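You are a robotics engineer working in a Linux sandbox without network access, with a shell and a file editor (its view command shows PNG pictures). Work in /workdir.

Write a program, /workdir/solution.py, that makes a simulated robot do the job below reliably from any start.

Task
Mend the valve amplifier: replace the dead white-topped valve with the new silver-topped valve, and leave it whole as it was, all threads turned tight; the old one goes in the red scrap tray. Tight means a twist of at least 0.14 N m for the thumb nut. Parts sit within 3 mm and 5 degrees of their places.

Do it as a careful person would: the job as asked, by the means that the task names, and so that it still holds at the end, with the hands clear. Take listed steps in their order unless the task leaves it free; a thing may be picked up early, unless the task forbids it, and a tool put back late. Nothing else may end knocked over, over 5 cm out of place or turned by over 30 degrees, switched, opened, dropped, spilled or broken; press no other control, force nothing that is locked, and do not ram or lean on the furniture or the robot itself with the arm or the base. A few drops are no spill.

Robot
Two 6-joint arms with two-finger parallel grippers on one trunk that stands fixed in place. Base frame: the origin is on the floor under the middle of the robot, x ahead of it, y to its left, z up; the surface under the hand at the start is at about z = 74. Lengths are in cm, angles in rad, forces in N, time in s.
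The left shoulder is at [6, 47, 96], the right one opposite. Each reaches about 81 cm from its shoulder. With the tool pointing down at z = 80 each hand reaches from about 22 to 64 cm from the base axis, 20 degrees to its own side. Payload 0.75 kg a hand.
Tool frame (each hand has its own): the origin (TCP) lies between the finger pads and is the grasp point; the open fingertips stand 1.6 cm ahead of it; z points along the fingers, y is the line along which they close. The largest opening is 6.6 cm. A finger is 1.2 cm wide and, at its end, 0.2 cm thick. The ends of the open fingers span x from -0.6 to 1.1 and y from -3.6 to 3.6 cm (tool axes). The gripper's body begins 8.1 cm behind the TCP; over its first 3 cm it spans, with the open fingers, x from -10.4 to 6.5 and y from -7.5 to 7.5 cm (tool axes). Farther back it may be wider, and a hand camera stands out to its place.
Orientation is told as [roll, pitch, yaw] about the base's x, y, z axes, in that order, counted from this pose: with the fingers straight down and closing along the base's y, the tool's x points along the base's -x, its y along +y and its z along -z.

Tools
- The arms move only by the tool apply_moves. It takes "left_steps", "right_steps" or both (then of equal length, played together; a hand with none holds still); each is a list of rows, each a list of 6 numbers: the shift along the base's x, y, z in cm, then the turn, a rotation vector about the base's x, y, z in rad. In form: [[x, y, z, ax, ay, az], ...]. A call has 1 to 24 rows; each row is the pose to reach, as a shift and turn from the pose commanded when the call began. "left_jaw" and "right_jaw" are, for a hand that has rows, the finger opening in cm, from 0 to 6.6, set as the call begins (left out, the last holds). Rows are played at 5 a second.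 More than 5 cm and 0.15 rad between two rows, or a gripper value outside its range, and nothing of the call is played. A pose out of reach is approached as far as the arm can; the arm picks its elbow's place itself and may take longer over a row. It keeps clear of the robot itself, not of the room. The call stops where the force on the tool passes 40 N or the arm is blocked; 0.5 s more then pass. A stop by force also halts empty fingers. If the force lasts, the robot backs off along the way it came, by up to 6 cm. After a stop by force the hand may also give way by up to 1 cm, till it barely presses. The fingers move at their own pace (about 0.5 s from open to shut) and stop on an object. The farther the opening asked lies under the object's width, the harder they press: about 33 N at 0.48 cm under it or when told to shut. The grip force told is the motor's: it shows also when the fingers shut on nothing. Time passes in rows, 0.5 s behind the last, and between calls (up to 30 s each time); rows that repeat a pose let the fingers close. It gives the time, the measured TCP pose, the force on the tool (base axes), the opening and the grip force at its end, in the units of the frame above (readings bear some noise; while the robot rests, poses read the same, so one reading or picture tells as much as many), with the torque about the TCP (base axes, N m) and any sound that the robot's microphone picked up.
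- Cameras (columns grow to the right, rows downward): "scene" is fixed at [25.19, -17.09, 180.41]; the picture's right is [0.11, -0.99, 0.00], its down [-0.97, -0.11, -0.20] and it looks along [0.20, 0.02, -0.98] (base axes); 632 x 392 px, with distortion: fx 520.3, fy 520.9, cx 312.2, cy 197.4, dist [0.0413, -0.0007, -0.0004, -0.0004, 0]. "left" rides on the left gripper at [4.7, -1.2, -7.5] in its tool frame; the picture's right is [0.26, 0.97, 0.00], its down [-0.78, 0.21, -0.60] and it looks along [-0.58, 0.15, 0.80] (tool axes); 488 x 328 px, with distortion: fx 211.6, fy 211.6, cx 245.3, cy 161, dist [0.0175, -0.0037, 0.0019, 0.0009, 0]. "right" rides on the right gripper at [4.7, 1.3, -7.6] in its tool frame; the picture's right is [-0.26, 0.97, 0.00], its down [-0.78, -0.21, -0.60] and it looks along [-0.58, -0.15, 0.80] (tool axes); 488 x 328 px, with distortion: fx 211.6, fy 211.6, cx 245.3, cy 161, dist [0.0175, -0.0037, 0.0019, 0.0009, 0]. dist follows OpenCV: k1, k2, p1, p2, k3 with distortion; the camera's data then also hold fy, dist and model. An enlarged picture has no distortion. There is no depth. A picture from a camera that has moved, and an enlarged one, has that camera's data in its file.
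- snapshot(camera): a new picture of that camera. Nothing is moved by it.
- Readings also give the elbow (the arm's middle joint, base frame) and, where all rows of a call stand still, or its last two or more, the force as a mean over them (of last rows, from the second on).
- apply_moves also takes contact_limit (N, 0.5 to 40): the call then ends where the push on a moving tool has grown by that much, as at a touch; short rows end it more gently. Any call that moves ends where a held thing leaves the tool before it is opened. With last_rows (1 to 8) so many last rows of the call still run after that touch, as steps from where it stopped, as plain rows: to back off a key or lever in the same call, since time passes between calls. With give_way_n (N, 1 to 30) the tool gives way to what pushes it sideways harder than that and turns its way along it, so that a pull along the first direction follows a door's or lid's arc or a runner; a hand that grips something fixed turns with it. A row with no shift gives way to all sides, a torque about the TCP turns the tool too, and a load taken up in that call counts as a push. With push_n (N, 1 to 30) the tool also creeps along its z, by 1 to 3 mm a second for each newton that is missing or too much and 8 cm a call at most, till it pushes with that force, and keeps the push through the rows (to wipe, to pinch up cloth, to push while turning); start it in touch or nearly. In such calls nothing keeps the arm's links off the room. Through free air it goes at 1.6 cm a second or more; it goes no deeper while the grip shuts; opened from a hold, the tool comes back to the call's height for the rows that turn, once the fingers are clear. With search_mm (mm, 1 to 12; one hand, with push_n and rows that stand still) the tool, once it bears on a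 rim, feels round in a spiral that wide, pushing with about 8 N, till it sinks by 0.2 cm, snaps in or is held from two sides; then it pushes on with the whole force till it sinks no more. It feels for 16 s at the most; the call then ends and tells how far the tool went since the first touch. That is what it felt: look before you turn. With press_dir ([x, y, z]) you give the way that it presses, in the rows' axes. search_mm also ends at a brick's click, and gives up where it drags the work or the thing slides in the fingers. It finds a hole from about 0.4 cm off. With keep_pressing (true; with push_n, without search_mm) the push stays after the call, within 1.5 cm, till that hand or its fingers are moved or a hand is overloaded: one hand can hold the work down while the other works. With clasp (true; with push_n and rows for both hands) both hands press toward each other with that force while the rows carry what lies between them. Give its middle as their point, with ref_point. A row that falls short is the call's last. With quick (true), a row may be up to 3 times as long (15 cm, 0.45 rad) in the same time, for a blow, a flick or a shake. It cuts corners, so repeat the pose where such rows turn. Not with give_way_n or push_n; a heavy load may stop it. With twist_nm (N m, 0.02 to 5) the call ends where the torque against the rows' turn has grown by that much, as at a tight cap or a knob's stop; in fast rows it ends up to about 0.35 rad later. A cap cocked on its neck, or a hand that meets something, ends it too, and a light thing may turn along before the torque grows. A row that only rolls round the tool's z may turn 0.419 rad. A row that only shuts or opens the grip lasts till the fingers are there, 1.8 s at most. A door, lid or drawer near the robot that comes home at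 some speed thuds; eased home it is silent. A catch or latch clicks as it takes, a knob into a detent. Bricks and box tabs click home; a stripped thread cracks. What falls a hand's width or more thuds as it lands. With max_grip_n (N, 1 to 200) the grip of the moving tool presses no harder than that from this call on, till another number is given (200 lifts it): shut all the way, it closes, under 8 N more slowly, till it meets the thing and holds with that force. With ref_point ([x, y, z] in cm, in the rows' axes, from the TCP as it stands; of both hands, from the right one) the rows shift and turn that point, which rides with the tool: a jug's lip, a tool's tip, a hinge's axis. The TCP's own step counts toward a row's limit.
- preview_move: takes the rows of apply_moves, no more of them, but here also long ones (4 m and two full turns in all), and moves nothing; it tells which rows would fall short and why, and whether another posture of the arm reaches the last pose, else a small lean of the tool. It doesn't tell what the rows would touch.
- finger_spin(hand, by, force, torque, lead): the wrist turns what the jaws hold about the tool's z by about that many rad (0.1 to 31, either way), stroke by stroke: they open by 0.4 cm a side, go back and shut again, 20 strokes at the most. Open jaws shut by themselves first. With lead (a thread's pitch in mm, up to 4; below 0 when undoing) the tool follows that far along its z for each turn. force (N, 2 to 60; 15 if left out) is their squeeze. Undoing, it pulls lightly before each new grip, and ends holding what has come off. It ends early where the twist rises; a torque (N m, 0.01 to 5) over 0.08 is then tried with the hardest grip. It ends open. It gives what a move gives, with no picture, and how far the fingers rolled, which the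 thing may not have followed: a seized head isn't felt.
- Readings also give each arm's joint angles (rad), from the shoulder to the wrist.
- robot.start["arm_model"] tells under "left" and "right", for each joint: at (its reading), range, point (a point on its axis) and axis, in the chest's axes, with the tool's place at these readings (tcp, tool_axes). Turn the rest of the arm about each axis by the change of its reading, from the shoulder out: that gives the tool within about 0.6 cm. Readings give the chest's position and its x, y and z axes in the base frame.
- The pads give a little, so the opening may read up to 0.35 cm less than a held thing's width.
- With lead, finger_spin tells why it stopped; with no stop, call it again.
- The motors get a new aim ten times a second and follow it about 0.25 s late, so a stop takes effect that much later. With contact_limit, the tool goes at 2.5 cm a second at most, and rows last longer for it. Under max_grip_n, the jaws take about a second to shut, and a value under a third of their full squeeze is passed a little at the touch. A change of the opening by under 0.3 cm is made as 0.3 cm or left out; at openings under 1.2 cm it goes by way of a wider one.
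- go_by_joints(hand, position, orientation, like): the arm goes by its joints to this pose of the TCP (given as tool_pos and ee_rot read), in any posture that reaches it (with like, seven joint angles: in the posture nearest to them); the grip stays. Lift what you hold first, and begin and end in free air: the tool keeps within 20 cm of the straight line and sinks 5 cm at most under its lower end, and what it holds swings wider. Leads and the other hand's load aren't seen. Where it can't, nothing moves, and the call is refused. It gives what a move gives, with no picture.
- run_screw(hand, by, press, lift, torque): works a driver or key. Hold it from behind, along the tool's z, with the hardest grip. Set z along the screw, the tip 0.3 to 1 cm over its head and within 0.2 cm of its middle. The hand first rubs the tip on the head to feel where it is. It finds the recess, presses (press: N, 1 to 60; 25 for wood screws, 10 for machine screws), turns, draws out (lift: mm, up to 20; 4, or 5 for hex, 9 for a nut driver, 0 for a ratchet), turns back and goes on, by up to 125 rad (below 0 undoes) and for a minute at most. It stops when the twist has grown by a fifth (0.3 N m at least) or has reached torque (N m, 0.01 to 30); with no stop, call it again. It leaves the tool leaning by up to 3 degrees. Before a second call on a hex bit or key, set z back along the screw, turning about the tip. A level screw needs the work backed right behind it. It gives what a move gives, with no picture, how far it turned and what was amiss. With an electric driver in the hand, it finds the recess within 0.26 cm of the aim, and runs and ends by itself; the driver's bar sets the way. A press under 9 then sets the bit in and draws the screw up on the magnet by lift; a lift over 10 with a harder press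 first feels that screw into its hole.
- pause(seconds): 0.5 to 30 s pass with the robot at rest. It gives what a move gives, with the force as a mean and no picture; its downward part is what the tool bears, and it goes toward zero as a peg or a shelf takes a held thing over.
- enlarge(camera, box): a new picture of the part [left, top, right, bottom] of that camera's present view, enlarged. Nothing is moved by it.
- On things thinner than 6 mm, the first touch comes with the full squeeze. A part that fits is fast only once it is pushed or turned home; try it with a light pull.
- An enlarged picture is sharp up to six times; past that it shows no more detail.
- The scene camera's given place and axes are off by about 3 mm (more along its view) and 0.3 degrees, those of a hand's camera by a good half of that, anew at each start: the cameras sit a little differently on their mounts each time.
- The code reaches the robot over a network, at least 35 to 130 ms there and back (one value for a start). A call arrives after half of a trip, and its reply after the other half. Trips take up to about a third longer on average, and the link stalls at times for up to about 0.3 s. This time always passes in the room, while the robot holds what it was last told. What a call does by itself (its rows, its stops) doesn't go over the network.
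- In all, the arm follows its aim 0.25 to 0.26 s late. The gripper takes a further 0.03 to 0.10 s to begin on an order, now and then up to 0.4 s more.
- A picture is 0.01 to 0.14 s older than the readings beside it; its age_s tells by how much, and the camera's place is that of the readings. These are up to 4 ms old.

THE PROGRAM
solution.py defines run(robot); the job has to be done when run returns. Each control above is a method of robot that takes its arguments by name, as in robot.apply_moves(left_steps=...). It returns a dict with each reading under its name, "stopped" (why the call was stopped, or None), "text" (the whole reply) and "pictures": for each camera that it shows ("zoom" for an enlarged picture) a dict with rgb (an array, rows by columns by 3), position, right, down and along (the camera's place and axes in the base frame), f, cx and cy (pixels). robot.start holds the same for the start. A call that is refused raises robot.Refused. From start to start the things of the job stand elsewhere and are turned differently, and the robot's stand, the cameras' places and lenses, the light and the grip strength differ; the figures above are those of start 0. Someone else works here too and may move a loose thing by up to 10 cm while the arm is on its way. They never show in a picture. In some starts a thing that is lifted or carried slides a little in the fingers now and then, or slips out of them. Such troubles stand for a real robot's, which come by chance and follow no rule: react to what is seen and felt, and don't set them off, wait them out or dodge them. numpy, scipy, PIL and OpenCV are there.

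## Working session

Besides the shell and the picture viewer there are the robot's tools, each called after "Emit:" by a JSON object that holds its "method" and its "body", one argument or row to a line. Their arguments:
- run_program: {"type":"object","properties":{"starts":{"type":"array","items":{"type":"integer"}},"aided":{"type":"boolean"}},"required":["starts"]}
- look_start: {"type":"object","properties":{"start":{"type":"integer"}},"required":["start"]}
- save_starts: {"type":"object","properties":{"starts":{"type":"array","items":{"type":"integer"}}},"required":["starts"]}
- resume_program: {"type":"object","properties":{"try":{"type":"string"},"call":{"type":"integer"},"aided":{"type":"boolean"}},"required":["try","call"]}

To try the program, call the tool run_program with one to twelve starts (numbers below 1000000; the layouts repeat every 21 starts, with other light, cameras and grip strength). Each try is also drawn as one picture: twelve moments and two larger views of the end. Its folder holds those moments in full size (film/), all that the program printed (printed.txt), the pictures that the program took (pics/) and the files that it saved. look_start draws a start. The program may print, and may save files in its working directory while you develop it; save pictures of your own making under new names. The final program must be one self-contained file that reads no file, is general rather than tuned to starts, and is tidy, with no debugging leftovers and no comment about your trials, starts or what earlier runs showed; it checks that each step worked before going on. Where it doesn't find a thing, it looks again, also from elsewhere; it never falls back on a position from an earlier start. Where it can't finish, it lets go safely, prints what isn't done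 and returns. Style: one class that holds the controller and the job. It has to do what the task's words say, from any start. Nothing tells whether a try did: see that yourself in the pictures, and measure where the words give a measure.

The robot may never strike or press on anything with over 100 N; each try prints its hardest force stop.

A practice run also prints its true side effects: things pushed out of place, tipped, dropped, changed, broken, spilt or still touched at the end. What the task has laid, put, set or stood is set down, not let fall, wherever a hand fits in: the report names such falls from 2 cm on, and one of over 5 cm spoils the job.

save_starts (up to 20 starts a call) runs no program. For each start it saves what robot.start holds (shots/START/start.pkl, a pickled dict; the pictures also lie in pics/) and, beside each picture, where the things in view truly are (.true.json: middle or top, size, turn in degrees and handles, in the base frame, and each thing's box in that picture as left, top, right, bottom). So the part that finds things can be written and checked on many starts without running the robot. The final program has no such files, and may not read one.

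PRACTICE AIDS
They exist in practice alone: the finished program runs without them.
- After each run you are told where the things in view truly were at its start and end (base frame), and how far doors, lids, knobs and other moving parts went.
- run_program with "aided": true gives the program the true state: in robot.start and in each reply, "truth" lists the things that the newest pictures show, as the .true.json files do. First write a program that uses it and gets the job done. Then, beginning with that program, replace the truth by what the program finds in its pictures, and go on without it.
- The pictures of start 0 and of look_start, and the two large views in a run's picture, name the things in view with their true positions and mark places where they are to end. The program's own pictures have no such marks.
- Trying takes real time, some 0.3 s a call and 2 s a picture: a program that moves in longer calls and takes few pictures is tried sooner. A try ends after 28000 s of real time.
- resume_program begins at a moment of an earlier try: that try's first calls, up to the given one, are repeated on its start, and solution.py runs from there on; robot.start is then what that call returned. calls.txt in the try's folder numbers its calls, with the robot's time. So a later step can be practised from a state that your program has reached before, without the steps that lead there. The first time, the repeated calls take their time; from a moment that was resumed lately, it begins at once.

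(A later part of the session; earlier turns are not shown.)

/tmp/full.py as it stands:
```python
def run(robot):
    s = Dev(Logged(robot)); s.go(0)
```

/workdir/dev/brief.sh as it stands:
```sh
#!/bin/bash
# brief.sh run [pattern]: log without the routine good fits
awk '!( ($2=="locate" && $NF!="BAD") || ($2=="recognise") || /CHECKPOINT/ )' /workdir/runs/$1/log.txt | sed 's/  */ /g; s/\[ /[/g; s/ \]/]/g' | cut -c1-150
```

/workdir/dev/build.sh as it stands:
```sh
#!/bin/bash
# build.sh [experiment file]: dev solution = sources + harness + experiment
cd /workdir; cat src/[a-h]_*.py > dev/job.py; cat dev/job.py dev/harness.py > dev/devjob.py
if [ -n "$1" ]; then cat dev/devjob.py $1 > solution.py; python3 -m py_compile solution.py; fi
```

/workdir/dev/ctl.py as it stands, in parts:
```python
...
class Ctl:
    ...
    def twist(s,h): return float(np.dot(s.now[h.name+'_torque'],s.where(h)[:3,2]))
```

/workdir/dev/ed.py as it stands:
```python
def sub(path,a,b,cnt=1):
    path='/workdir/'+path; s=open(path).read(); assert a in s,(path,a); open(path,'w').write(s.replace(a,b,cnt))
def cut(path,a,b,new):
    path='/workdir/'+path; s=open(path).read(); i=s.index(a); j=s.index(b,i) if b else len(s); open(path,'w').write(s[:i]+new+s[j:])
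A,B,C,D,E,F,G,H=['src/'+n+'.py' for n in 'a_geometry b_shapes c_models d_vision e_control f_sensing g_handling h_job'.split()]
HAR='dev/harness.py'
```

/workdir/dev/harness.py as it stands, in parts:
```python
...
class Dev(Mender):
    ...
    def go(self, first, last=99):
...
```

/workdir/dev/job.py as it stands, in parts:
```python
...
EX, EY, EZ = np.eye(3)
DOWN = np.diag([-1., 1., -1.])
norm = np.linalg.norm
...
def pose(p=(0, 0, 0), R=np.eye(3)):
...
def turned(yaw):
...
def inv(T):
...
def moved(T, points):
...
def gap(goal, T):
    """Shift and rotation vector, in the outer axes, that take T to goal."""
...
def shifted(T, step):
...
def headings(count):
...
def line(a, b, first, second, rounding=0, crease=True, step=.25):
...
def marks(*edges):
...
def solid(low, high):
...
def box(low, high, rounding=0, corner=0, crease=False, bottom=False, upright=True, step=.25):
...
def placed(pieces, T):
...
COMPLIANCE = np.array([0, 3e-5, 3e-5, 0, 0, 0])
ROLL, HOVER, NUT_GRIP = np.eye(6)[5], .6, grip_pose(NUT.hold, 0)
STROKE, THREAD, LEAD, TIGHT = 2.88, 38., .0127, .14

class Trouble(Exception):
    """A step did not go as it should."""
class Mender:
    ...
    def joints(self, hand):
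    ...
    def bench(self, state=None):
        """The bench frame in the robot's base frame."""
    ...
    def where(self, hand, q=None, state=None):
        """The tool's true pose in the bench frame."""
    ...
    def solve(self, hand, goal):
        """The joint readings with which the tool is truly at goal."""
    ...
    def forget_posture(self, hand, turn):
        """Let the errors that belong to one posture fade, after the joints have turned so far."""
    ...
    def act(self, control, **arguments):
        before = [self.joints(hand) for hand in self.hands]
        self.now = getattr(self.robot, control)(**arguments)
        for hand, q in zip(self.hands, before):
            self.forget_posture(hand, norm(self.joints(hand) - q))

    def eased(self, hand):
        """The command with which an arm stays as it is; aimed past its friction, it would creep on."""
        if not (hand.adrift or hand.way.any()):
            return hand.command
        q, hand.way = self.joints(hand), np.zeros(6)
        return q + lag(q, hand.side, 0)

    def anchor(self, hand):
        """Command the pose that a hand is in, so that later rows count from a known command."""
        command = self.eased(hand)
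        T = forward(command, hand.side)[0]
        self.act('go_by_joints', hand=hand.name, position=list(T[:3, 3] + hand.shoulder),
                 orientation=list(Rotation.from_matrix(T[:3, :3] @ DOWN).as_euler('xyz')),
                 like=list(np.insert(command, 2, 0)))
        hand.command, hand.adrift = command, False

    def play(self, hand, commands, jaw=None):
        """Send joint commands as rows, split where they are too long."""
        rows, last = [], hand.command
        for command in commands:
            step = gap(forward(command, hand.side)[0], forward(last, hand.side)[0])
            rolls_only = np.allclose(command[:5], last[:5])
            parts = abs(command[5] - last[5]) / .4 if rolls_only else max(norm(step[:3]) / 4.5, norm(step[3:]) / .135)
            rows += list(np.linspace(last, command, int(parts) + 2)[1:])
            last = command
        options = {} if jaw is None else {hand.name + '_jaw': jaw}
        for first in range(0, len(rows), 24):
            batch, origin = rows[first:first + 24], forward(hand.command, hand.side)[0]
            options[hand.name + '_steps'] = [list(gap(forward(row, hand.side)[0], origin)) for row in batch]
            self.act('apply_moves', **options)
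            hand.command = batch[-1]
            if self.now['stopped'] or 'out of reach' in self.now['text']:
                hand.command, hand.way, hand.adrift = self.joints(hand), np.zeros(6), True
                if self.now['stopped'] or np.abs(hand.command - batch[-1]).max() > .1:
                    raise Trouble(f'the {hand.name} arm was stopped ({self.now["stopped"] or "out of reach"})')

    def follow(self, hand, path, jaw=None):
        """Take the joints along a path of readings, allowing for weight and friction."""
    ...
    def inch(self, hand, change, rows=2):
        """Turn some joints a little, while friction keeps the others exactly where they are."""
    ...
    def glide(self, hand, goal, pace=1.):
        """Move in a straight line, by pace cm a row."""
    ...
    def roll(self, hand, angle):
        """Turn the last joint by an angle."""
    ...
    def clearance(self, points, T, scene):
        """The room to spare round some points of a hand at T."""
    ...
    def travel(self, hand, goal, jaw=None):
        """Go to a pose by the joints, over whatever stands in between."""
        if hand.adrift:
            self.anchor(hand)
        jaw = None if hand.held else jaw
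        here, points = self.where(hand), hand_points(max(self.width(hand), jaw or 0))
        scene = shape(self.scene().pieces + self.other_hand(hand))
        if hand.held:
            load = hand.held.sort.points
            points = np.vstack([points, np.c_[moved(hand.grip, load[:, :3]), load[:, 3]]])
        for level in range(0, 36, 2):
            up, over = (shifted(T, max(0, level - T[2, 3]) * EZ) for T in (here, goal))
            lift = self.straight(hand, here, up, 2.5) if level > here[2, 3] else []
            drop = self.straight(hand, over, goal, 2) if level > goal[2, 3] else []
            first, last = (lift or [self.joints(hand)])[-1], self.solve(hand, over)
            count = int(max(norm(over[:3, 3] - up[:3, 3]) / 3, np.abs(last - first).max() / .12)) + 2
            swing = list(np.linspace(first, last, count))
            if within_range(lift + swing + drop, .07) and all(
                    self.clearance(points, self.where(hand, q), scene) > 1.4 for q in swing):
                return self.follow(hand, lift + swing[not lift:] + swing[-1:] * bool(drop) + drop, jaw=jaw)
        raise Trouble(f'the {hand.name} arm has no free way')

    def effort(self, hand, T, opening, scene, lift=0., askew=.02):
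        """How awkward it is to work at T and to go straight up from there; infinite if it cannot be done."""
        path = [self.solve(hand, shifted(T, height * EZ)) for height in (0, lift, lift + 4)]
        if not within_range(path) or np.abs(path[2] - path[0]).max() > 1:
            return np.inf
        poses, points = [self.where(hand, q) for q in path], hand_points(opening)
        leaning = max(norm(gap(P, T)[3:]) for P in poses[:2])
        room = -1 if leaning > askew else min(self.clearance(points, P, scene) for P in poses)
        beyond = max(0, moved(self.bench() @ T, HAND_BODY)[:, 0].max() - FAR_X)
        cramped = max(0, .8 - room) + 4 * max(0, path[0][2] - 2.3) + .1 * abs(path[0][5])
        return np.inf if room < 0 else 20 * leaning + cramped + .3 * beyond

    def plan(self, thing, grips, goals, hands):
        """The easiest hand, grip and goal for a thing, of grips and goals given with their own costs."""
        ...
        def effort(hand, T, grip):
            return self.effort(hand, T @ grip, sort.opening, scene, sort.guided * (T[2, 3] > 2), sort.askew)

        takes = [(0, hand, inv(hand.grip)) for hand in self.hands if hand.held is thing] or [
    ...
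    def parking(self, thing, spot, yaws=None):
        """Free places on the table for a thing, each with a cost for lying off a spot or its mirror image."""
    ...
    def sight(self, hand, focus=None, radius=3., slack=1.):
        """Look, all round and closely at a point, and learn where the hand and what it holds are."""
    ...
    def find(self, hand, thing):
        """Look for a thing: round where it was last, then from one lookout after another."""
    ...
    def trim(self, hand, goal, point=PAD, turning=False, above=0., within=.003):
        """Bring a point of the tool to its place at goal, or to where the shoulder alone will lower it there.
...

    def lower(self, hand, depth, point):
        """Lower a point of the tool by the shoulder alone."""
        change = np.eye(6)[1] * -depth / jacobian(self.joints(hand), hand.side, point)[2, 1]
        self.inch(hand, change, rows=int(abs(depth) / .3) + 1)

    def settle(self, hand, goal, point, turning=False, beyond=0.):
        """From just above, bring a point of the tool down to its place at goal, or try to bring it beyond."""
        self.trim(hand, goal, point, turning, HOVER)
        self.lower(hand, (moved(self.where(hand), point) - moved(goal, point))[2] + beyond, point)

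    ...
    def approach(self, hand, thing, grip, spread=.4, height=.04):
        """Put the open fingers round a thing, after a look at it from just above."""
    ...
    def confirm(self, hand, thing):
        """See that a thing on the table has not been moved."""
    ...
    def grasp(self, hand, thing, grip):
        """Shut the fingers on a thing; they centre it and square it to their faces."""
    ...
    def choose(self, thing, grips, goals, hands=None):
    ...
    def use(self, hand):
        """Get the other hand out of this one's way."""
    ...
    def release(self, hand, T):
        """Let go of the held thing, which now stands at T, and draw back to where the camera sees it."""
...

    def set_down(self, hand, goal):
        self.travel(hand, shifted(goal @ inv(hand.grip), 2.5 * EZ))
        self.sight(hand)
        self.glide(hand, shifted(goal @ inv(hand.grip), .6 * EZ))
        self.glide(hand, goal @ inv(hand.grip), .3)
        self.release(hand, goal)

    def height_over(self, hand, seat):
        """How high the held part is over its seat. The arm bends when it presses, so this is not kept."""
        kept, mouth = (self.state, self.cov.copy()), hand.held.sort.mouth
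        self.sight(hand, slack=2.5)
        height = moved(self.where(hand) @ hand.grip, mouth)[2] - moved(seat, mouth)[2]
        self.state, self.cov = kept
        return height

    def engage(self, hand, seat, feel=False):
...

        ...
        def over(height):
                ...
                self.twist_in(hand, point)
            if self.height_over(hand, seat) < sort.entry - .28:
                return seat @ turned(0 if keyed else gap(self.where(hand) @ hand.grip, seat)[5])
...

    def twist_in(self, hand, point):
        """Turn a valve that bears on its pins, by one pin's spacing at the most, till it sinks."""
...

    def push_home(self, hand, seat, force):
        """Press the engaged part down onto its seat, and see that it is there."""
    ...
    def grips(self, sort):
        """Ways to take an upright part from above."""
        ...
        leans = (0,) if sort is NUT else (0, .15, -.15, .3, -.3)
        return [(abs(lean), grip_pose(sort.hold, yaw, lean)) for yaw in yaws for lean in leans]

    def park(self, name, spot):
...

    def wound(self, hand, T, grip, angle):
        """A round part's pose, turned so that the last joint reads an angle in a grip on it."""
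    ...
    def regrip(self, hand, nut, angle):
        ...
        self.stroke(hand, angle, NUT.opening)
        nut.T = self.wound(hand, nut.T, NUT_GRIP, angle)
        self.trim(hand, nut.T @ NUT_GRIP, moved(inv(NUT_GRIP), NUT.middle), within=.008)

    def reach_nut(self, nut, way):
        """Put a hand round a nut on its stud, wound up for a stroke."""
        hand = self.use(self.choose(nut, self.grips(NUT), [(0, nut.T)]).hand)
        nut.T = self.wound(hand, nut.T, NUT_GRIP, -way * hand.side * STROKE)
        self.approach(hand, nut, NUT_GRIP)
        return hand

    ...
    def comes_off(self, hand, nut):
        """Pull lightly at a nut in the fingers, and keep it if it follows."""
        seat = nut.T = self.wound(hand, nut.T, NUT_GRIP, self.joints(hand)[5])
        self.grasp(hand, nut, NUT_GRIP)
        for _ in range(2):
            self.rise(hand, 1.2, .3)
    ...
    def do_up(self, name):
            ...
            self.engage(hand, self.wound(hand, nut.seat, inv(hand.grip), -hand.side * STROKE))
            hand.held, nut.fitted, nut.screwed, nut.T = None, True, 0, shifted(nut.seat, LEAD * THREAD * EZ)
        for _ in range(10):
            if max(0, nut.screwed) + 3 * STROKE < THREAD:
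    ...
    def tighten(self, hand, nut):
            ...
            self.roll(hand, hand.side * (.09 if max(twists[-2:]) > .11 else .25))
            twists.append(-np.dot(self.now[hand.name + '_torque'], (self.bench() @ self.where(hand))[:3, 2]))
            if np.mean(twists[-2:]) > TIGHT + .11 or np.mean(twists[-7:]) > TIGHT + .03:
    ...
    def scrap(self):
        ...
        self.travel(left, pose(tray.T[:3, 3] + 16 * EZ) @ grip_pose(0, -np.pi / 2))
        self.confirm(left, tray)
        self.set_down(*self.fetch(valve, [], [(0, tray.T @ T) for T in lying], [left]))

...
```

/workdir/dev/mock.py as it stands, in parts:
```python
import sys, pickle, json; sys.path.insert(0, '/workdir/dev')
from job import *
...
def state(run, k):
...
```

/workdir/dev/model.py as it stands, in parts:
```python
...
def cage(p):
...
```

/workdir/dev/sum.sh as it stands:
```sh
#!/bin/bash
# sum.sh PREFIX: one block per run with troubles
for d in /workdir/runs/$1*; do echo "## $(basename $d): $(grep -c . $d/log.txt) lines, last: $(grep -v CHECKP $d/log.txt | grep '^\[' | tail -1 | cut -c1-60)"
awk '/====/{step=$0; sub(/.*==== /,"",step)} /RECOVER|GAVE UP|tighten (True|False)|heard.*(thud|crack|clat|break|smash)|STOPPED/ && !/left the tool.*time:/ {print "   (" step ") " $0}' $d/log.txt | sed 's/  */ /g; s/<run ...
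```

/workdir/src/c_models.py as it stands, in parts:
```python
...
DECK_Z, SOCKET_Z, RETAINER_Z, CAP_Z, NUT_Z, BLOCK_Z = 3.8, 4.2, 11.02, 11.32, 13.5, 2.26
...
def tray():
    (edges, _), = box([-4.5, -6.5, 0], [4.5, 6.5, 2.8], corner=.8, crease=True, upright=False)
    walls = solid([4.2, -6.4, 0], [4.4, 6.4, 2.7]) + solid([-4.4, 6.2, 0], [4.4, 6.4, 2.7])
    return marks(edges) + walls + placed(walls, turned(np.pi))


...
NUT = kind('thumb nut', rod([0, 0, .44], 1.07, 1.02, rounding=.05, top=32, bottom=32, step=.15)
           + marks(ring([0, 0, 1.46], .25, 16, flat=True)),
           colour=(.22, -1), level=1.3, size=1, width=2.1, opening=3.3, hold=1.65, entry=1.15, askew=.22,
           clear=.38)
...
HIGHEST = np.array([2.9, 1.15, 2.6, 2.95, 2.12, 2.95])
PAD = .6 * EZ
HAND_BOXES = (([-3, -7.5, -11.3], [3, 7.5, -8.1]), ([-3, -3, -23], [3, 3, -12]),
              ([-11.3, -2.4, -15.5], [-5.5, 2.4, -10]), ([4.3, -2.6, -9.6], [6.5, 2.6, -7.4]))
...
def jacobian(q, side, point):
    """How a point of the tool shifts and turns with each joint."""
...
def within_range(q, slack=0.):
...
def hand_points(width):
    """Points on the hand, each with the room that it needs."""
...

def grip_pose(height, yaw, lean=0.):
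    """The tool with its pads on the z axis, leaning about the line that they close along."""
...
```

```bash
cd /workdir && cp -r src /tmp/src_034 && cat > /tmp/e1.py <<'E'
import sys; sys.path.insert(0,'/workdir/dev')
from ed import *
# 1: any stop re-bases both hands
sub(E, """            self.forget_posture(hand, norm(self.joints(hand) - q))
""", """            self.forget_posture(hand, norm(self.joints(hand) - q))
            if self.now['stopped']:
                self.lose_command(hand)

    def lose_command(self, hand):
        \"\"\"After a stop the commanded poses of both hands are the measured ones.\"\"\"
        hand.command, hand.way, hand.adrift = self.joints(hand), np.zeros(6), True
""")
sub(E, """        self.act('go_by_joints', hand=hand.name, position=list(T[:3, 3] + hand.shoulder),
                 orientation=list(Rotation.from_matrix(T[:3, :3] @ DOWN).as_euler('xyz')),
                 like=list(np.insert(command, 2, 0)))
        hand.command, hand.adrift = command, False
""", """        self.act('go_by_joints', hand=hand.name, position=list(T[:3, 3] + hand.shoulder),
                 orientation=list(Rotation.from_matrix(T[:3, :3] @ DOWN).as_euler('xyz')),
                 like=list(np.insert(command, 2, 0)))
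        if not self.now['stopped']:
            hand.command, hand.adrift = command, False
""")
sub(E, """                hand.command, hand.way, hand.adrift = self.joints(hand), np.zeros(6), True
                if self.now['stopped'] or np""", """                self.lose_command(hand)
                if self.now['stopped'] or np""")
# 7: straight swings
cut(E, "            swing = list(np.linspace(first, last, count))", "        raise Trouble(f'the {hand.name} arm has no free way')",
"""            arc = list(np.linspace(first, last, count))
            chord = [self.solve(hand, pose(place, self.where(hand, q)[:3, :3]))
                     for place, q in zip(np.linspace(up[:3, 3], over[:3, 3], count), arc)]
            for swing in [chord, arc][int(np.abs(np.subtract(chord, arc)).max() > .6):]:
                if within_range(lift + swing + drop, .07) and all(
                        self.clearance(points, self.where(hand, q), scene) > 1.4 for q in swing):
                    return self.follow(hand, lift + swing[not lift:] + swing[-1:] * bool(drop) + drop, jaw=jaw)
""")
# 5: margins
sub(E, "        if not within_range(path) or np.abs(path[2] - path[0]).max() > 1:", "        if not within_range(path, .04) or np.abs(path[2] - path[0]).max() > 1:")
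sub(E, """        cramped = max(0, .8 - room) + 4 * max(0, path[0][2] - 2.3) + .1 * abs(path[0][5])
""", """        margins = (HIGHEST - path[0])[[1, 2, 4]]
        cramped = max(0, .8 - room) + np.maximum([.1, .3, .1] - margins, 0) @ [20, 4, 20] + .1 * abs(path[0][5])
""")
# 4: fingertips and touch-down
sub(E, """            return self.effort(hand, T @ grip, sort.opening, scene, sort.guided * (T[2, 3] > 2), sort.askew)
""", """            tool = over_table(T @ grip, sort.opening) if hand.held is thing else T @ grip
            return self.effort(hand, tool, sort.opening, scene, sort.guided * (T[2, 3] > 2), sort.askew)
""")
sub(C, """def grip_pose(""", """def over_table(T, width):
    \"\"\"The tool's pose, raised if its fingers would be in the table.\"\"\"
    return shifted(T, max(0, -moved(T, hand_points(width)[:, :3])[:, 2].min()) * EZ)


def grip_pose(""")
cut(G, "    def lower(self", "    def settle(", """    def lower(self, hand, depth, point):
        \"\"\"Lower a point of the tool by the shoulder alone, by a depth or till the tool bears on something.\"\"\"
        steps = int(abs(depth) / .3) + 1
        for _ in range(steps):
            self.inch(hand, np.eye(6)[1] * -depth / steps / jacobian(self.joints(hand), hand.side, point)[2, 1], rows=1)
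            if self.now[hand.name + '_contact_force'][2] > TOUCH:
                break

""")
sub(E, "STROKE, THREAD, LEAD, TIGHT = 2.88, 38., .0127, .14", "STROKE, THREAD, LEAD, TIGHT, TOUCH = 2.88, 38., .0127, .14, 12")
cut(G, "    def set_down(self", "    def height_over(", """    def set_down(self, hand, goal):
        \"\"\"Lower the held thing onto what is under its goal, and let go.\"\"\"
        sort = hand.held.sort
        self.travel(hand, shifted(goal @ inv(hand.grip), 2.5 * EZ))
        self.sight(hand)
        T = over_table(goal @ inv(hand.grip), sort.width)
        self.glide(hand, shifted(T, 1.5 * EZ))
        self.glide(hand, shifted(T, HOVER * EZ), .4)
        self.lower(hand, gap(self.where(hand), T)[2] + .25, PAD)
        astray = moved(self.where(hand) @ hand.grip, sort.middle) - moved(goal, sort.middle)
        if astray[2] > 1.5 + (T - goal @ inv(hand.grip))[2, 3]:
            raise Trouble(f'something is in the way of the {hand.held.name}')
        self.release(hand, shifted(goal, astray * [1, 1, 0]))

""")
# 3: twist
sub(G, "< sort.entry - .28:", "< sort.entry - (.48 if feel else .28):")
cut(G, "    def twist_in(self", "    def push_home(", """    def twist(self, hand):
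        \"\"\"The torque that holds the tool back from turning about its z.\"\"\"
        return -np.dot(self.now[hand.name + '_torque'], (self.bench() @ self.where(hand))[:3, 2])

    def twist_in(self, hand, point):
        \"\"\"Turn a valve that bears on its pins till they catch in their holes.\"\"\"
        way = -np.sign(hand.command[5])
        for _ in range(16):
            self.roll(hand, .07 * way)
            if abs(self.twist(hand)) > .18:
                self.roll(hand, -.05 * way)
                return self.lower(hand, .4, point)

""")
sub(H, "twists.append(-np.dot(self.now[hand.name + '_torque'], (self.bench() @ self.where(hand))[:3, 2]))", "twists.append(self.twist(hand))")
# 2: nut grip
sub(C, "hold=1.65, entry=1.15", "hold=1.38, entry=1.15")
sub(E, "ROLL, HOVER, NUT_GRIP = np.eye(6)[5], .6, grip_pose(NUT.hold, 0)", "ROLL, HOVER = np.eye(6)[5], .6")
sub(H, """        return [(abs(lean), grip_pose(sort.hold, yaw, lean)) for yaw in yaws for lean in leans]
""", """        return [(abs(lean), grip_pose(sort.hold, yaw, lean) @ TIPS) for yaw in yaws for lean in leans]

    def nut_grip(self, nut):
        \"\"\"The grip on a nut on its stud: the lower the nut, the higher, to stay off the cage.\"\"\"
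        return grip_pose(NUT.hold + (NUT_Z + LEAD * THREAD - nut.T[2, 3]) / 2, 0) @ TIPS
""")
sub(C, "PAD = .6 * EZ\n", "PAD, TIPS = .6 * EZ, pose(-.12 * EX)\n")
sub(H, """    def wound(self, hand, T, grip, angle):""", """    def wound(self, hand, T, grip, angle):""")
sub(H, """        nut.T = self.wound(hand, nut.T, NUT_GRIP, angle)
        self.trim(hand, nut.T @ NUT_GRIP, moved(inv(NUT_GRIP), NUT.middle), within=.008)
""", """        grip = self.nut_grip(nut)
        nut.T = self.wound(hand, nut.T, grip, angle)
        self.trim(hand, nut.T @ grip, moved(inv(grip), NUT.middle), within=.008)
""")
sub(H, """        hand = self.use(self.choose(nut, self.grips(NUT), [(0, nut.T)]).hand)
        nut.T = self.wound(hand, nut.T, NUT_GRIP, -way * hand.side * STROKE)
        self.approach(hand, nut, NUT_GRIP)
""", """        grip = self.nut_grip(nut)
        hand = self.use(self.choose(nut, [(0, turned(yaw) @ grip) for yaw in headings(8)], [(0, nut.T)]).hand)
        nut.T = self.wound(hand, nut.T, grip, -way * hand.side * STROKE)
        self.approach(hand, nut, grip)
""")
sub(H, """        seat = nut.T = self.wound(hand, nut.T, NUT_GRIP, self.joints(hand)[5])
        self.grasp(hand, nut, NUT_GRIP)
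""", """        grip = self.nut_grip(nut)
        seat = nut.T = self.wound(hand, nut.T, grip, self.joints(hand)[5])
        self.grasp(hand, nut, grip)
""")
sub(H, """            hand.held, nut.fitted, nut.screwed, nut.T = None, True, 0, shifted(nut.seat, LEAD * THREAD * EZ)
""", """            nut.fitted, nut.screwed, nut.T = True, 0, shifted(nut.seat, LEAD * THREAD * EZ)
            hand.held, hand.way = None, np.zeros(6)
""")
# 6: tray
sub(C, """    (edges, _), = box([-4.5, -6.5, 0], [4.5, 6.5, 2.8], corner=.8, crease=True, upright=False)
""", """    rim = marks(line([4.5, -5.7, 2.8], [4.5, 5.7, 2.8], EZ, EZ), line([-3.7, 6.5, 2.8], [3.7, 6.5, 2.8], EZ, EZ))
""")
sub(C, """    walls = solid([4.2, -6.4, 0], [4.4, 6.4, 2.7]) + solid([-4.4, 6.2, 0], [4.4, 6.4, 2.7])
    return marks(edges) + walls + placed(walls, turned(np.pi))
""", """    half = rim + solid([4.2, -6.4, 0], [4.4, 6.4, 2.7]) + solid([-4.4, 6.2, 0], [4.4, 6.4, 2.7])
    return half + placed(half, turned(np.pi))
""")
sub(H, """        self.confirm(left, tray)
""", """        tray.T, tray.last = None, tray.T[:3, 3]
        self.find(left, tray)
""")
E
python3 /tmp/e1.py && dev/build.sh /tmp/full.py && python3 - <<'E'
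import sys; sys.path.insert(0,'/workdir/dev')
from mock import *
import time
m=state('034_start65',6)
for name,spot in (('left cap',(-17,-23)),('retainer',(-12,-33))):
    th=m.things[name]; t=time.time(); p=m.plan(th,m.grips(th.sort),m.parking(th,spot),m.hands); print(name,p.cost,p.hand.name,p.goal[:3,3],time.time()-t)
E
```

```text
left cap 1.0736502797182284 right [-17. -23.   0.] 0.37131166458129883
retainer 1.0485678703565864 right [-12. -33.   0.] 0.11146402359008789
```

Emit:
{"method": "run_program", "body": {
  "starts": [84,87,96,97,98,100,101,102,104,91,94,88]
}}

```text
start 84: the program ran to its end; ended at 1109 s after 781 calls; force stops 0; side effects: none; picture: runs/035_start84/film.png
truly, at the start (base frame, cm): valve cage middle [45.7, -15.0, 82.6], turned -90.0 degrees; silver-topped valve middle [46.0, -29.9, 75.5], turned 88.0 degrees; thumb nut middle [45.7, -7.2, 88.2], turned -90.0 degrees; thumb nut middle [45.7, -22.8, 88.2], turned -90.0 degrees; dead white-topped valve middle [45.7, -17.4, 81.1], turned -90.0 degrees; amp scrap top [46.0, 8.2, 74.4], turned -90.0 degrees; red scrap tray middle [46.0, 8.2, 75.4], turned -90.0 degrees; amplifier chassis middle [47.9, -15.0, 81.3], turned -90.0 degrees
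truly, at the end (base frame, cm): valve cage middle [45.5, -15.1, 82.6], turned -90.0 degrees; silver-topped valve middle [45.6, -17.5, 81.1], turned -135.0 degrees; thumb nut middle [45.5, -7.3, 88.2], turned -1.0 degrees; thumb nut middle [45.6, -22.9, 88.2], turned -46.0 degrees; dead white-topped valve middle [45.6, 8.2, 75.9], turned -177.0 degrees; amp scrap top [46.0, 8.2, 74.4], turned -90.0 degrees; pickup cover middle [51.5, 41.5, 74.9], turned -90.0 degrees; cream coil middle [47.5, 54.0, 74.6], turned -86.0 degrees; black coil middle [54.0, 54.0, 74.6], turned -93.0 degrees; amplifier chassis middle [47.8, -15.0, 81.3], turned -90.0 degrees

start 87: the program ran to its end; ended at 1014 s after 701 calls; force stops 0; side effects: none; picture: runs/035_start87/film.png
truly, at the start (base frame, cm): valve cage middle [45.7, -5.0, 82.6], turned -90.0 degrees; silver-topped valve middle [45.7, -2.6, 81.1], turned -90.0 degrees; silver-topped valve middle [37.1, -30.9, 75.5], turned -127.0 degrees; thumb nut middle [45.7, 2.8, 88.2], turned -90.0 degrees; thumb nut middle [45.7, -12.8, 88.2], turned -90.0 degrees; dead white-topped valve middle [45.7, -7.4, 81.1], turned -90.0 degrees; amp scrap top [46.0, 18.2, 74.4], turned -90.0 degrees; red scrap tray middle [46.0, 18.2, 75.4], turned -90.0 degrees; amplifier chassis middle [48.0, -5.0, 81.3], turned -90.0 degrees
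truly, at the end (base frame, cm): valve cage middle [45.5, -5.0, 82.6], turned -90.0 degrees; silver-topped valve middle [45.6, -2.6, 81.1], turned -90.0 degrees; silver-topped valve middle [45.6, -7.4, 81.1], turned -1.0 degrees; thumb nut middle [45.6, 2.8, 88.2], turned 38.0 degrees; thumb nut middle [45.7, -12.8, 88.2], turned -1.0 degrees; dead white-topped valve middle [46.0, 18.0, 75.9], turned 0.0 degrees; amp scrap top [46.0, 18.2, 74.4], turned -90.0 degrees; red scrap tray middle [46.0, 18.2, 75.4], turned -90.0 degrees; cream coil middle [47.5, 64.0, 74.6], turned -86.0 degrees

start 96: the program ran to its end; ended at 624 s after 407 calls; force stops 2, the hardest at 40 N; side effects: none; picture: runs/035_start96/film.png
truly, at the start (base frame, cm): valve cage middle [45.7, -5.0, 82.6], turned -90.0 degrees; silver-topped valve middle [45.7, -2.6, 81.1], turned -90.0 degrees; silver-topped valve middle [32.3, 1.4, 75.5], turned -62.0 degrees; thumb nut middle [45.7, 2.8, 88.2], turned -90.0 degrees; thumb nut middle [45.7, -12.8, 88.2], turned -90.0 degrees; dead white-topped valve middle [45.7, -7.4, 81.1], turned -90.0 degrees; amp scrap top [46.0, 18.2, 74.4], turned -90.0 degrees; red scrap tray middle [46.0, 18.2, 75.4], turned -90.0 degrees; amplifier chassis middle [47.9, -5.0, 81.3], turned -90.0 degrees
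truly, at the end (base frame, cm): valve retainer middle [33.3, -37.8, 74.2], turned -90.0 degrees; valve cage middle [28.5, -3.3, 78.9], turned -90.0 degrees; silver-topped valve middle [45.7, -2.6, 81.1], turned -90.0 degrees; silver-topped valve middle [46.9, -19.6, 75.5], turned -92.0 degrees; push-on cap middle [28.2, -28.3, 74.8], turned 44.0 degrees; push-on cap middle [28.2, -23.0, 74.8], turned -135.0 degrees; thumb nut middle [33.6, 11.2, 74.7], turned -158.0 degrees; thumb nut middle [33.4, -26.1, 74.7], turned 177.0 degrees; dead white-topped valve middle [45.7, 19.5, 75.9], turned 0.0 degrees; amp scrap top [46.0, 18.2, 74.4], turned -90.0 degrees; pickup cover middle [51.5, 51.5, 74.9], turned -90.0 degrees; red scrap tray middle [46.0, 18.2, 75.4], turned -90.0 degrees; cream coil middle [47.5, 64.0, 74.6], turned -86.0 degrees
Trouble: the right arm was stopped (stopped in row 2 (right hand): the force on the tool passed its limit at 40 N (the readings are from after the stop); the commanded pose is now the measured one).
Trouble: the right arm was stopped (stopped in row 2 (right hand): the force on the tool passed its limit at 40 N (the readings are from after the stop); the commanded pose is now the measured one).
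Trouble: the new valve is not where it was.
Trouble: there is no good grip for the new valve.
Trouble: there is no good grip for the new valve.
Trouble: there is no good grip for the new valve.
Trouble: there is no good grip for the new valve.

start 97: the program ran to its end; ended at 180 s after 108 calls; force stops 0; side effects: none; picture: runs/035_start97/film.png
truly, at the start (base frame, cm): valve cage middle [45.7, -15.0, 82.6], turned -90.0 degrees; silver-topped valve middle [53.3, -35.6, 75.5], turned -55.0 degrees; thumb nut middle [45.7, -7.2, 88.2], turned -90.0 degrees; thumb nut middle [45.7, -22.8, 88.2], turned -90.0 degrees; dead white-topped valve middle [45.7, -17.4, 81.1], turned -90.0 degrees; amp scrap top [46.0, 8.2, 74.4], turned -90.0 degrees; amplifier chassis middle [47.9, -15.0, 81.3], turned -90.0 degrees; red scrap tray middle [46.0, 8.2, 75.4], turned -90.0 degrees
truly, at the end (base frame, cm): valve cage middle [45.7, -15.0, 82.6], turned -90.0 degrees; silver-topped valve middle [33.4, -38.2, 75.5], turned 90.0 degrees; thumb nut middle [45.7, -7.2, 88.2], turned -90.0 degrees; thumb nut middle [45.7, -22.8, 88.2], turned -90.0 degrees; amp scrap top [46.0, 8.2, 74.4], turned -90.0 degrees; pickup cover middle [51.5, 41.5, 74.9], turned -90.0 degrees; cream coil middle [47.5, 54.0, 74.6], turned -86.0 degrees; black coil middle [54.0, 54.0, 74.6], turned -93.0 degrees; amplifier chassis middle [47.9, -15.0, 81.3], turned -90.0 degrees
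Trouble: the new valve is not where it was.
Trouble: the block is not where it was.
Trouble: the block is not where it was.
Trouble: the block is not where it was.
Trouble: the block is not where it was.

start 98: the program ran to its end; ended at 1057 s after 771 calls; force stops 1, the hardest at 40 N; side effects: none; picture: runs/035_start98/film.png
truly, at the start (base frame, cm): valve cage middle [45.7, -5.0, 82.6], turned -90.0 degrees; silver-topped valve middle [45.7, -2.6, 81.1], turned -90.0 degrees; silver-topped valve middle [57.2, -26.1, 75.5], turned -81.0 degrees; thumb nut middle [45.7, 2.8, 88.2], turned -90.0 degrees; thumb nut middle [45.7, -12.8, 88.2], turned -90.0 degrees; dead white-topped valve middle [45.7, -7.4, 81.1], turned -90.0 degrees; amp scrap top [46.0, 18.2, 74.4], turned -90.0 degrees; amplifier chassis middle [47.9, -5.0, 81.3], turned -90.0 degrees; red scrap tray middle [46.0, 18.2, 75.4], turned -90.0 degrees
truly, at the end (base frame, cm): valve cage middle [45.5, -5.1, 82.6], turned -91.0 degrees; thumb nut middle [45.6, 2.7, 88.2], turned 120.0 degrees; thumb nut middle [45.5, -12.9, 88.2], turned -1.0 degrees; dead white-topped valve middle [45.7, 19.2, 75.9], turned -178.0 degrees; amp scrap top [46.0, 18.2, 74.4], turned -90.0 degrees; pickup cover middle [51.5, 51.5, 74.9], turned -90.0 degrees; red scrap tray middle [46.0, 18.2, 75.4], turned -90.0 degrees; cream coil middle [47.5, 64.0, 74.6], turned -86.0 degrees
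Trouble: the retainer is not where it was.
Trouble: the left arm was stopped (stopped in row 18 (left hand): the force on the tool passed its limit at 40 N (the readings are from after the stop); the commanded pose is now the measured one).

start 100: the program ran to its end; ended at 1027 s after 756 calls; force stops 0; side effects: none; picture: runs/035_start100/film.png
truly, at the start (base frame, cm): valve retainer middle [45.7, -5.0, 85.1], turned -90.0 degrees; valve cage middle [45.7, -5.0, 82.6], turned -90.0 degrees; silver-topped valve middle [45.7, -2.6, 81.1], turned -90.0 degrees; silver-topped valve middle [37.1, -33.7, 75.5], turned -41.0 degrees; thumb nut middle [45.7, 2.8, 88.2], turned -90.0 degrees; thumb nut middle [45.7, -12.8, 88.2], turned -90.0 degrees; dead white-topped valve middle [45.7, -7.4, 81.1], turned -90.0 degrees; amp scrap top [46.0, 18.2, 74.4], turned -90.0 degrees; amplifier chassis middle [47.9, -5.0, 81.3], turned -90.0 degrees; red scrap tray middle [46.0, 18.2, 75.4], turned -90.0 degrees
truly, at the end (base frame, cm): valve cage middle [45.6, -5.0, 82.6], turned -90.0 degrees; silver-topped valve middle [45.7, -2.6, 81.1], turned -90.0 degrees; silver-topped valve middle [45.7, -7.4, 81.1], turned -1.0 degrees; thumb nut middle [45.6, 2.8, 88.2], turned 121.0 degrees; thumb nut middle [45.7, -12.8, 88.2], turned -45.0 degrees; dead white-topped valve middle [45.5, 18.1, 75.9], turned 0.0 degrees; amp scrap top [46.4, 18.2, 74.4], turned -90.0 degrees; red scrap tray middle [46.4, 18.2, 75.4], turned -90.0 degrees; cream coil middle [47.5, 64.0, 74.6], turned -86.0 degrees

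start 101: the program ran to its end; ended at 1089 s after 739 calls; force stops 0; side effects: none; picture: runs/035_start101/film.png
truly, at the start (base frame, cm): valve retainer middle [45.7, -15.0, 85.1], turned -90.0 degrees; valve cage middle [45.7, -15.0, 82.6], turned -90.0 degrees; silver-topped valve middle [45.7, -12.6, 81.1], turned -90.0 degrees; silver-topped valve middle [54.9, -38.3, 75.5], turned 155.0 degrees; thumb nut middle [45.7, -7.2, 88.2], turned -90.0 degrees; thumb nut middle [45.7, -22.8, 88.2], turned -90.0 degrees; dead white-topped valve middle [45.7, -17.4, 81.1], turned -90.0 degrees; amp scrap top [46.0, 8.2, 74.4], turned -90.0 degrees; red scrap tray middle [46.0, 8.2, 75.4], turned -90.0 degrees; amplifier chassis middle [48.0, -15.0, 81.3], turned -90.0 degrees
truly, at the end (base frame, cm): valve retainer middle [45.6, -15.0, 85.1], turned 90.0 degrees; valve cage middle [45.5, -15.0, 82.6], turned -90.0 degrees; silver-topped valve middle [45.6, -12.6, 81.1], turned -90.0 degrees; silver-topped valve middle [45.6, -17.4, 81.1], turned -1.0 degrees; thumb nut middle [45.5, -7.2, 88.2], turned 89.0 degrees; thumb nut middle [45.6, -22.8, 88.2], turned -6.0 degrees; dead white-topped valve middle [45.5, 8.0, 75.9], turned -177.0 degrees; amp scrap top [46.0, 8.2, 74.4], turned -90.0 degrees; pickup cover middle [51.5, 41.5, 74.9], turned -90.0 degrees; cream coil middle [47.5, 54.0, 74.6], turned -86.0 degrees; amplifier chassis middle [47.8, -15.0, 81.3], turned -90.0 degrees
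Trouble: the new valve is not where it was.

start 102: the program ran to its end; ended at 458 s after 290 calls; force stops 0; side effects: none; picture: runs/035_start102/film.png
truly, at the start (base frame, cm): valve cage middle [45.7, -15.0, 82.6], turned -90.0 degrees; silver-topped valve middle [45.7, -12.6, 81.1], turned -90.0 degrees; silver-topped valve middle [30.9, -18.3, 75.5], turned 175.0 degrees; thumb nut middle [45.7, -7.2, 88.2], turned -90.0 degrees; thumb nut middle [45.7, -22.8, 88.2], turned -90.0 degrees; dead white-topped valve middle [45.7, -17.4, 81.1], turned -90.0 degrees; amp scrap top [46.0, 8.2, 74.4], turned -90.0 degrees; red scrap tray middle [46.0, 8.2, 75.4], turned -90.0 degrees; amplifier chassis middle [47.9, -15.0, 81.3], turned -90.0 degrees
truly, at the end (base frame, cm): valve retainer middle [38.8, -34.7, 74.2], turned -90.0 degrees; valve cage middle [28.4, -13.3, 78.9], turned -90.0 degrees; silver-topped valve middle [45.6, -12.6, 81.1], turned -90.0 degrees; silver-topped valve middle [45.4, -37.0, 79.1], turned 69.0 degrees; push-on cap middle [28.3, -38.1, 74.8], turned 45.0 degrees; push-on cap middle [28.4, -33.2, 74.8], turned -136.0 degrees; thumb nut middle [33.7, 0.8, 74.7], turned -137.0 degrees; thumb nut middle [33.3, -35.8, 74.7], turned -173.0 degrees; dead white-topped valve middle [45.6, -17.4, 81.1], turned -90.0 degrees; amp scrap top [46.0, 8.2, 74.4], turned -90.0 degrees; pickup cover middle [51.5, 41.5, 74.9], turned -90.0 degrees; cream coil middle [47.5, 54.0, 74.6], turned -86.0 degrees; black coil middle [54.0, 54.0, 74.6], turned -93.0 degrees; amplifier chassis middle [47.9, -15.0, 81.3], turned -90.0 degrees
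Trouble: the right arm was stopped (out of reach).
Trouble: the new valve is not where it was.
Trouble: the right arm was stopped (stopped in row 11 (right hand): the held thing left the tool; the commanded pose is now the measured one).
Trouble: there is no good grip for the retainer.
Trouble: there is no good grip for the retainer.
Trouble: there is no good grip for the retainer.
Trouble: there is no good grip for the retainer.

start 104: the program ran to its end; ended at 1076 s after 805 calls; force stops 0; side effects: none; picture: runs/035_start104/film.png
truly, at the start (base frame, cm): valve cage middle [45.7, -5.0, 82.6], turned -90.0 degrees; silver-topped valve middle [45.7, -2.6, 81.1], turned -90.0 degrees; silver-topped valve middle [35.2, 2.1, 75.5], turned -29.0 degrees; thumb nut middle [45.7, 2.8, 88.2], turned -90.0 degrees; thumb nut middle [45.7, -12.8, 88.2], turned -90.0 degrees; dead white-topped valve middle [45.7, -7.4, 81.1], turned -90.0 degrees; amp scrap top [46.0, 18.2, 74.4], turned -90.0 degrees; amplifier chassis middle [48.0, -5.0, 81.3], turned -90.0 degrees; red scrap tray middle [46.0, 18.2, 75.4], turned -90.0 degrees; amplifier leaflet middle [70.5, -11.6, 87.3], turned -95.0 degrees
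truly, at the end (base frame, cm): valve cage middle [45.6, -4.9, 82.6], turned -90.0 degrees; silver-topped valve middle [45.6, -2.6, 81.1], turned -90.0 degrees; silver-topped valve middle [45.6, -7.4, 81.1], turned -46.0 degrees; thumb nut middle [45.6, 2.8, 88.2], turned 18.0 degrees; thumb nut middle [45.7, -12.8, 88.2], turned -1.0 degrees; dead white-topped valve middle [45.6, 19.5, 75.9], turned -175.0 degrees; amp scrap top [46.0, 18.2, 74.4], turned -90.0 degrees; pickup cover middle [51.5, 51.5, 74.9], turned -90.0 degrees; red scrap tray middle [46.0, 18.2, 75.4], turned -90.0 degrees; cream coil middle [47.5, 64.0, 74.6], turned -86.0 degrees

start 91: the program ran to its end; ended at 957 s after 670 calls; force stops 0; side effects: none; picture: runs/035_start91/film.png
truly, at the start (base frame, cm): valve cage middle [45.7, -10.0, 82.6], turned -90.0 degrees; silver-topped valve middle [45.7, -7.6, 81.1], turned -90.0 degrees; silver-topped valve middle [54.4, -34.1, 75.5], turned -67.0 degrees; thumb nut middle [45.7, -2.2, 88.2], turned -90.0 degrees; thumb nut middle [45.7, -17.8, 88.2], turned -90.0 degrees; dead white-topped valve middle [45.7, -12.4, 81.1], turned -90.0 degrees; amp scrap top [46.0, 13.2, 74.4], turned -90.0 degrees; red scrap tray middle [46.0, 13.2, 75.4], turned -90.0 degrees; amplifier chassis middle [48.0, -10.0, 81.3], turned -90.0 degrees
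truly, at the end (base frame, cm): valve cage middle [45.8, -9.9, 82.6], turned -90.0 degrees; thumb nut middle [45.7, -2.2, 88.2], turned 49.0 degrees; thumb nut middle [45.7, -17.8, 88.2], turned -43.0 degrees; dead white-topped valve middle [45.8, 13.2, 75.9], turned -176.0 degrees; amp scrap top [46.4, 13.1, 74.4], turned -90.0 degrees; pickup cover middle [51.5, 46.5, 74.9], turned -90.0 degrees; cream coil middle [47.5, 59.0, 74.6], turned -86.0 degrees; black coil middle [54.0, 59.0, 74.6], turned -93.0 degrees; red scrap tray middle [46.4, 13.1, 75.4], turned -90.0 degrees

start 94: the program ran to its end; ended at 229 s after 131 calls; force stops 0; side effects: none; picture: runs/035_start94/film.png
truly, at the start (base frame, cm): valve cage middle [45.7, -5.0, 82.6], turned -90.0 degrees; silver-topped valve middle [45.7, -2.6, 81.1], turned -90.0 degrees; silver-topped valve middle [53.1, -35.3, 75.5], turned 24.0 degrees; thumb nut middle [45.7, 2.8, 88.2], turned -90.0 degrees; thumb nut middle [45.7, -12.8, 88.2], turned -90.0 degrees; dead white-topped valve middle [45.7, -7.4, 81.1], turned -90.0 degrees; amp scrap top [46.0, 18.2, 74.4], turned -90.0 degrees; red scrap tray middle [46.0, 18.2, 75.4], turned -90.0 degrees; amplifier chassis middle [48.0, -5.0, 81.3], turned -90.0 degrees
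truly, at the end (base frame, cm): valve cage middle [45.7, -5.0, 82.6], turned -90.0 degrees; silver-topped valve middle [45.7, -2.6, 81.1], turned -90.0 degrees; silver-topped valve middle [33.5, -28.9, 75.5], turned 85.0 degrees; thumb nut middle [45.7, 2.8, 88.2], turned -90.0 degrees; thumb nut middle [45.7, -12.8, 88.2], turned -90.0 degrees; dead white-topped valve middle [45.7, -7.4, 81.1], turned -90.0 degrees; amp scrap top [46.0, 18.2, 74.4], turned -90.0 degrees; pickup cover middle [51.5, 51.5, 74.9], turned -90.0 degrees; red scrap tray middle [46.0, 18.2, 75.4], turned -90.0 degrees; cream coil middle [47.5, 64.0, 74.6], turned -86.0 degrees
Trouble: the block is not where it was.
Trouble: the block is not where it was.
Trouble: the block is not where it was.
Trouble: the block is not where it was.
Trouble: the block is not where it was.

start 88: the program ran to its end; ended at 980 s after 685 calls; force stops 0; side effects: none; picture: runs/035_start88/film.png
truly, at the start (base frame, cm): valve cage middle [45.7, -5.0, 82.6], turned -90.0 degrees; silver-topped valve middle [45.7, -2.6, 81.1], turned -90.0 degrees; silver-topped valve middle [54.2, -25.2, 75.5], turned 33.0 degrees; thumb nut middle [45.7, 2.8, 88.2], turned -90.0 degrees; thumb nut middle [45.7, -12.8, 88.2], turned -90.0 degrees; dead white-topped valve middle [45.7, -7.4, 81.1], turned -90.0 degrees; amp scrap top [46.0, 18.2, 74.4], turned -90.0 degrees; red scrap tray middle [46.0, 18.2, 75.4], turned -90.0 degrees; amplifier chassis middle [47.9, -5.0, 81.3], turned -90.0 degrees
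truly, at the end (base frame, cm): valve cage middle [45.6, -5.0, 82.6], turned -90.0 degrees; thumb nut middle [45.7, 2.8, 88.2], turned -58.0 degrees; thumb nut middle [45.7, -12.8, 88.2], turned -4.0 degrees; dead white-topped valve middle [46.0, 18.3, 75.9], turned -2.0 degrees; amp scrap top [46.1, 18.2, 74.4], turned -90.0 degrees; pickup cover middle [51.5, 51.5, 74.9], turned -90.0 degrees; red scrap tray middle [46.1, 18.2, 75.4], turned -90.0 degrees; cream coil middle [47.5, 64.0, 74.6], turned -86.0 degrees
Trouble: the left cap is not where it was.
```

```bash
cd /workdir; dev/sum.sh 035 150 8 | grep -v "tighten True" ; for r in 94 97; do echo "#### $r"; dev/brief.sh 035_start$r | grep -B9 -A7 -m1 "block is not"; done
```

```text
## 035_start100: 395 lines, last: [1027s c756] END
## 035_start101: 399 lines, last: [1089s c739] END
 (1 stand the new valve up) [39s c29] RECOVER the new valve is not where it was
## 035_start102: 196 lines, last: [458s c290] END
 (1 stand the new valve up) STOPPED: None ['time: 32.6', "right hand out of reach, approached as far as the arm can: row 23 (row 23: the arm would mee
 (1 stand the new valve up) [33s c23] RECOVER the right (out of reach)
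 (1 stand the new valve up) STOPPED: None ['time: 37.0', "right hand out of reach, approached as far as the arm can: row 3 (row 3: the arm would meet 
 (1 stand the new valve up) [37s c29] RECOVER the new valve is not where it was
 (7 lift the retainer off) heard: thud call 279
 (7 lift the retainer off) [445s c279] RECOVER the right ( 11 (right hand): the held thing left the tool
 (7 lift the retainer off) [447s c284] RECOVER there is no good grip for the retainer
 (7 lift the retainer off) [450s c285] RECOVER there is no good grip for the retainer
## 035_start104: 418 lines, last: [1076s c805] END
## 035_start84: 412 lines, last: [1109s c781] END
## 035_start87: 368 lines, last: [1014s c701] END
## 035_start88: 388 lines, last: [980s c685] END
 (12 push the left cap on) [616s c422] RECOVER the left cap is not where it was
## 035_start91: 366 lines, last: [957s c670] END
## 035_start94: 128 lines, last: [229s c131] END
 (1 stand the new valve up) [54s c44] RECOVER the block is not where it was
 (1 stand the new valve up) [94s c63] RECOVER the block is not where it was
 (1 stand the new valve up) [133s c81] RECOVER the block is not where it was
 (1 stand the new valve up) [171s c99] RECOVER the block is not where it was
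 (1 stand the new valve up) [210s c117] RECOVER the block is not where it was
 (1 stand the new valve up) [212s c118] GAVE UP
## 035_start96: 256 lines, last: [624s c407] END
 (7 lift the retainer off) STOPPED:  2 (right hand): the force on the tool passed its limit at 40 N (the readings are from after the stop)
 (7 lift the retainer off) [476s c282] RECOVER the right ( 2 (right hand): the force on the tool passed its limit at 40 N (the readings are from after
 (7 lift the retainer off) STOPPED:  2 (right hand): the force on the tool passed its limit at 40 N (the readings are from after the stop)
 (7 lift the retainer off) [501s c308] RECOVER the right ( 2 (right hand): the force on the tool passed its limit at 40 N (the readings are from after
 (10 plug the new valve in) [610s c397] RECOVER the new valve is not where it was
 (10 plug the new valve in) [617s c405] RECOVER there is no good grip for the new valve
 (10 plug the new valve in) [617s c405] RECOVER there is no good grip for the new valve
 (10 plug the new valve in) [617s c405] RECOVER there is no good grip for the new valve
## 035_start97: 110 lines, last: [180s c108] END
 (1 stand the new valve up) [27s c22] RECOVER the new valve is not where it was
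 (1 stand the new valve up) [53s c43] RECOVER the block is not where it was
 (1 stand the new valve up) [90s c60] RECOVER the block is not where it was
 (1 stand the new valve up) [127s c77] RECOVER the block is not where it was
 (1 stand the new valve up) [163s c94] RECOVER the block is not where it was
 (1 stand the new valve up) [165s c95] GAVE UP
## 035_start98: 411 lines, last: [1057s c771] END
 (7 lift the retainer off) [403s c241] RECOVER the retainer is not where it was
 (16 tighten the left nut) STOPPED:  18 (left hand): the force on the tool passed its limit at 40 N (the readings are from after the stop)
 (16 tighten the left nut) [968s c716] RECOVER the left ( 18 (left hand): the force on the tool passed its limit at 40 N (the readings are from after 
#### 94
[26s c23] ==== 1 stand the new valve up
[26s c23] plan new valve 2.87 0.1s right [0.27 0.96 1.06 -0.07 1.41 -0.15] -> [-0.11 -22.01 2.26] [0.06 0.97 1.42 1.01 1.59 -2.49]
[26s c23] plan new valve 2.87 0.1s right [0.27 0.96 1.06 -0.07 1.41 -0.15] -> [-0.11 -22.01 2.26] [0.06 0.97 1.42 1.01 1.59 -2.49]
 v15 spot new valve 0.60 n105 [4.87 -31.54 1.53] by [-0.33 -0.14 0.04] [-0. 0.1 0.2] 
 trim [0.07 -0.05 0.49] -> [0.27 0.12 0.66] [0.1 -0.7 -0.1] 7 calls
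 settled [0.15 0.05 -0.06] [-15.9 -3.7 1.9]
[47s c40] grasp new valve 2.7 [-1.9 -1.1 0.4]
 v16 inspect new valve 0.70 n88 [-0.02 0. -0.05] [-0. -0.8 0.1] 
 v16 spot block 0.00 n0 [-0.11 -22.01 0.] by [0. 0. 0.] [0. 0. 0.] BAD
[54s c44] RECOVER <run_path>.Trouble: the block is not where it was
 v17 inspect new valve 0.73 n86 [0.01 -0.03 -0.09] [0.1 0.2 -0.1] 
 v18 inspect new valve 0.81 n86 [0.01 -0.02 -0.05] [-0. 0.3 0.1] 
 v19 tint 0.02 of 5
 v20 inspect new valve 0.79 n87 [0.01 -0.01 -0.08] [0. -0.1 -0.] 
 v21 tint 0.01 of 4
 v22 locate r 0.00 n0 far 0.0 [0. 0. 0.] [0. 0. 0.] BAD
 v22 inspect new valve 0.82 n87 [0.01 -0.02 -0.08] [0. -0. -0.1] 
#### 97
 v14 tint 0.46 of 121
[31s c26] plan new valve 2.20 0.4s right [-0.09 1.01 1.01 0.43 1.38 0.91] -> [-0.01 -22.07 2.26] [-0.13 0.9 1.44 0.82 1.62 -2.53]
[31s c26] plan new valve 2.20 0.5s right [-0.09 1.01 1.01 0.43 1.38 0.91] -> [-0.01 -22.07 2.26] [-0.13 0.9 1.44 0.82 1.62 -2.53]
 v16 spot new valve 0.53 n104 [10.88 -25.24 1.6] by [0.15 0.06 0.11] [0.1 0. -0.8] 
 trim [-0.06 0.02 0.43] -> [0.25 0.01 0.57] [0.1 -0.7 -0.] 4 calls
 settled [0.38 0.09 0.31] [-0.2 -1. 2.8]
[44s c38] grasp new valve 2.72 [-5.9 1.6 -0.4]
 v17 inspect new valve 0.68 n91 [0.18 -0. -0.28] [0.1 -0.7 -0.2] 
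 v17 spot block 0.25 n33 [0.38 -19.89 0.03] by [0.4 2.18 0.03] [0. -0. -0.8] BAD
[53s c43] RECOVER <run_path>.Trouble: the block is not where it was
 v18 inspect new valve 0.69 n92 [0.18 -0. -0.27] [0.1 -1.2 -0.2] 
 v19 inspect new valve 0.74 n92 [0.19 -0.01 -0.29] [0.1 -0.8 -0.2] 
 v20 tint 0.04 of 7
 v21 inspect new valve 0.71 n92 [0.18 -0.01 -0.27] [0.1 -0.4 -0.1] 
 v22 tint 0.00 of 0
 v23 locate r 0.21 n1 far 0.4 [-0.06 -0.07 -0.04] [-0.1 0.2 0.1] BAD
 v23 inspect new valve 0.77 n92 [0.19 -0.01 -0.32] [0. -0.7 -0.1] 
```

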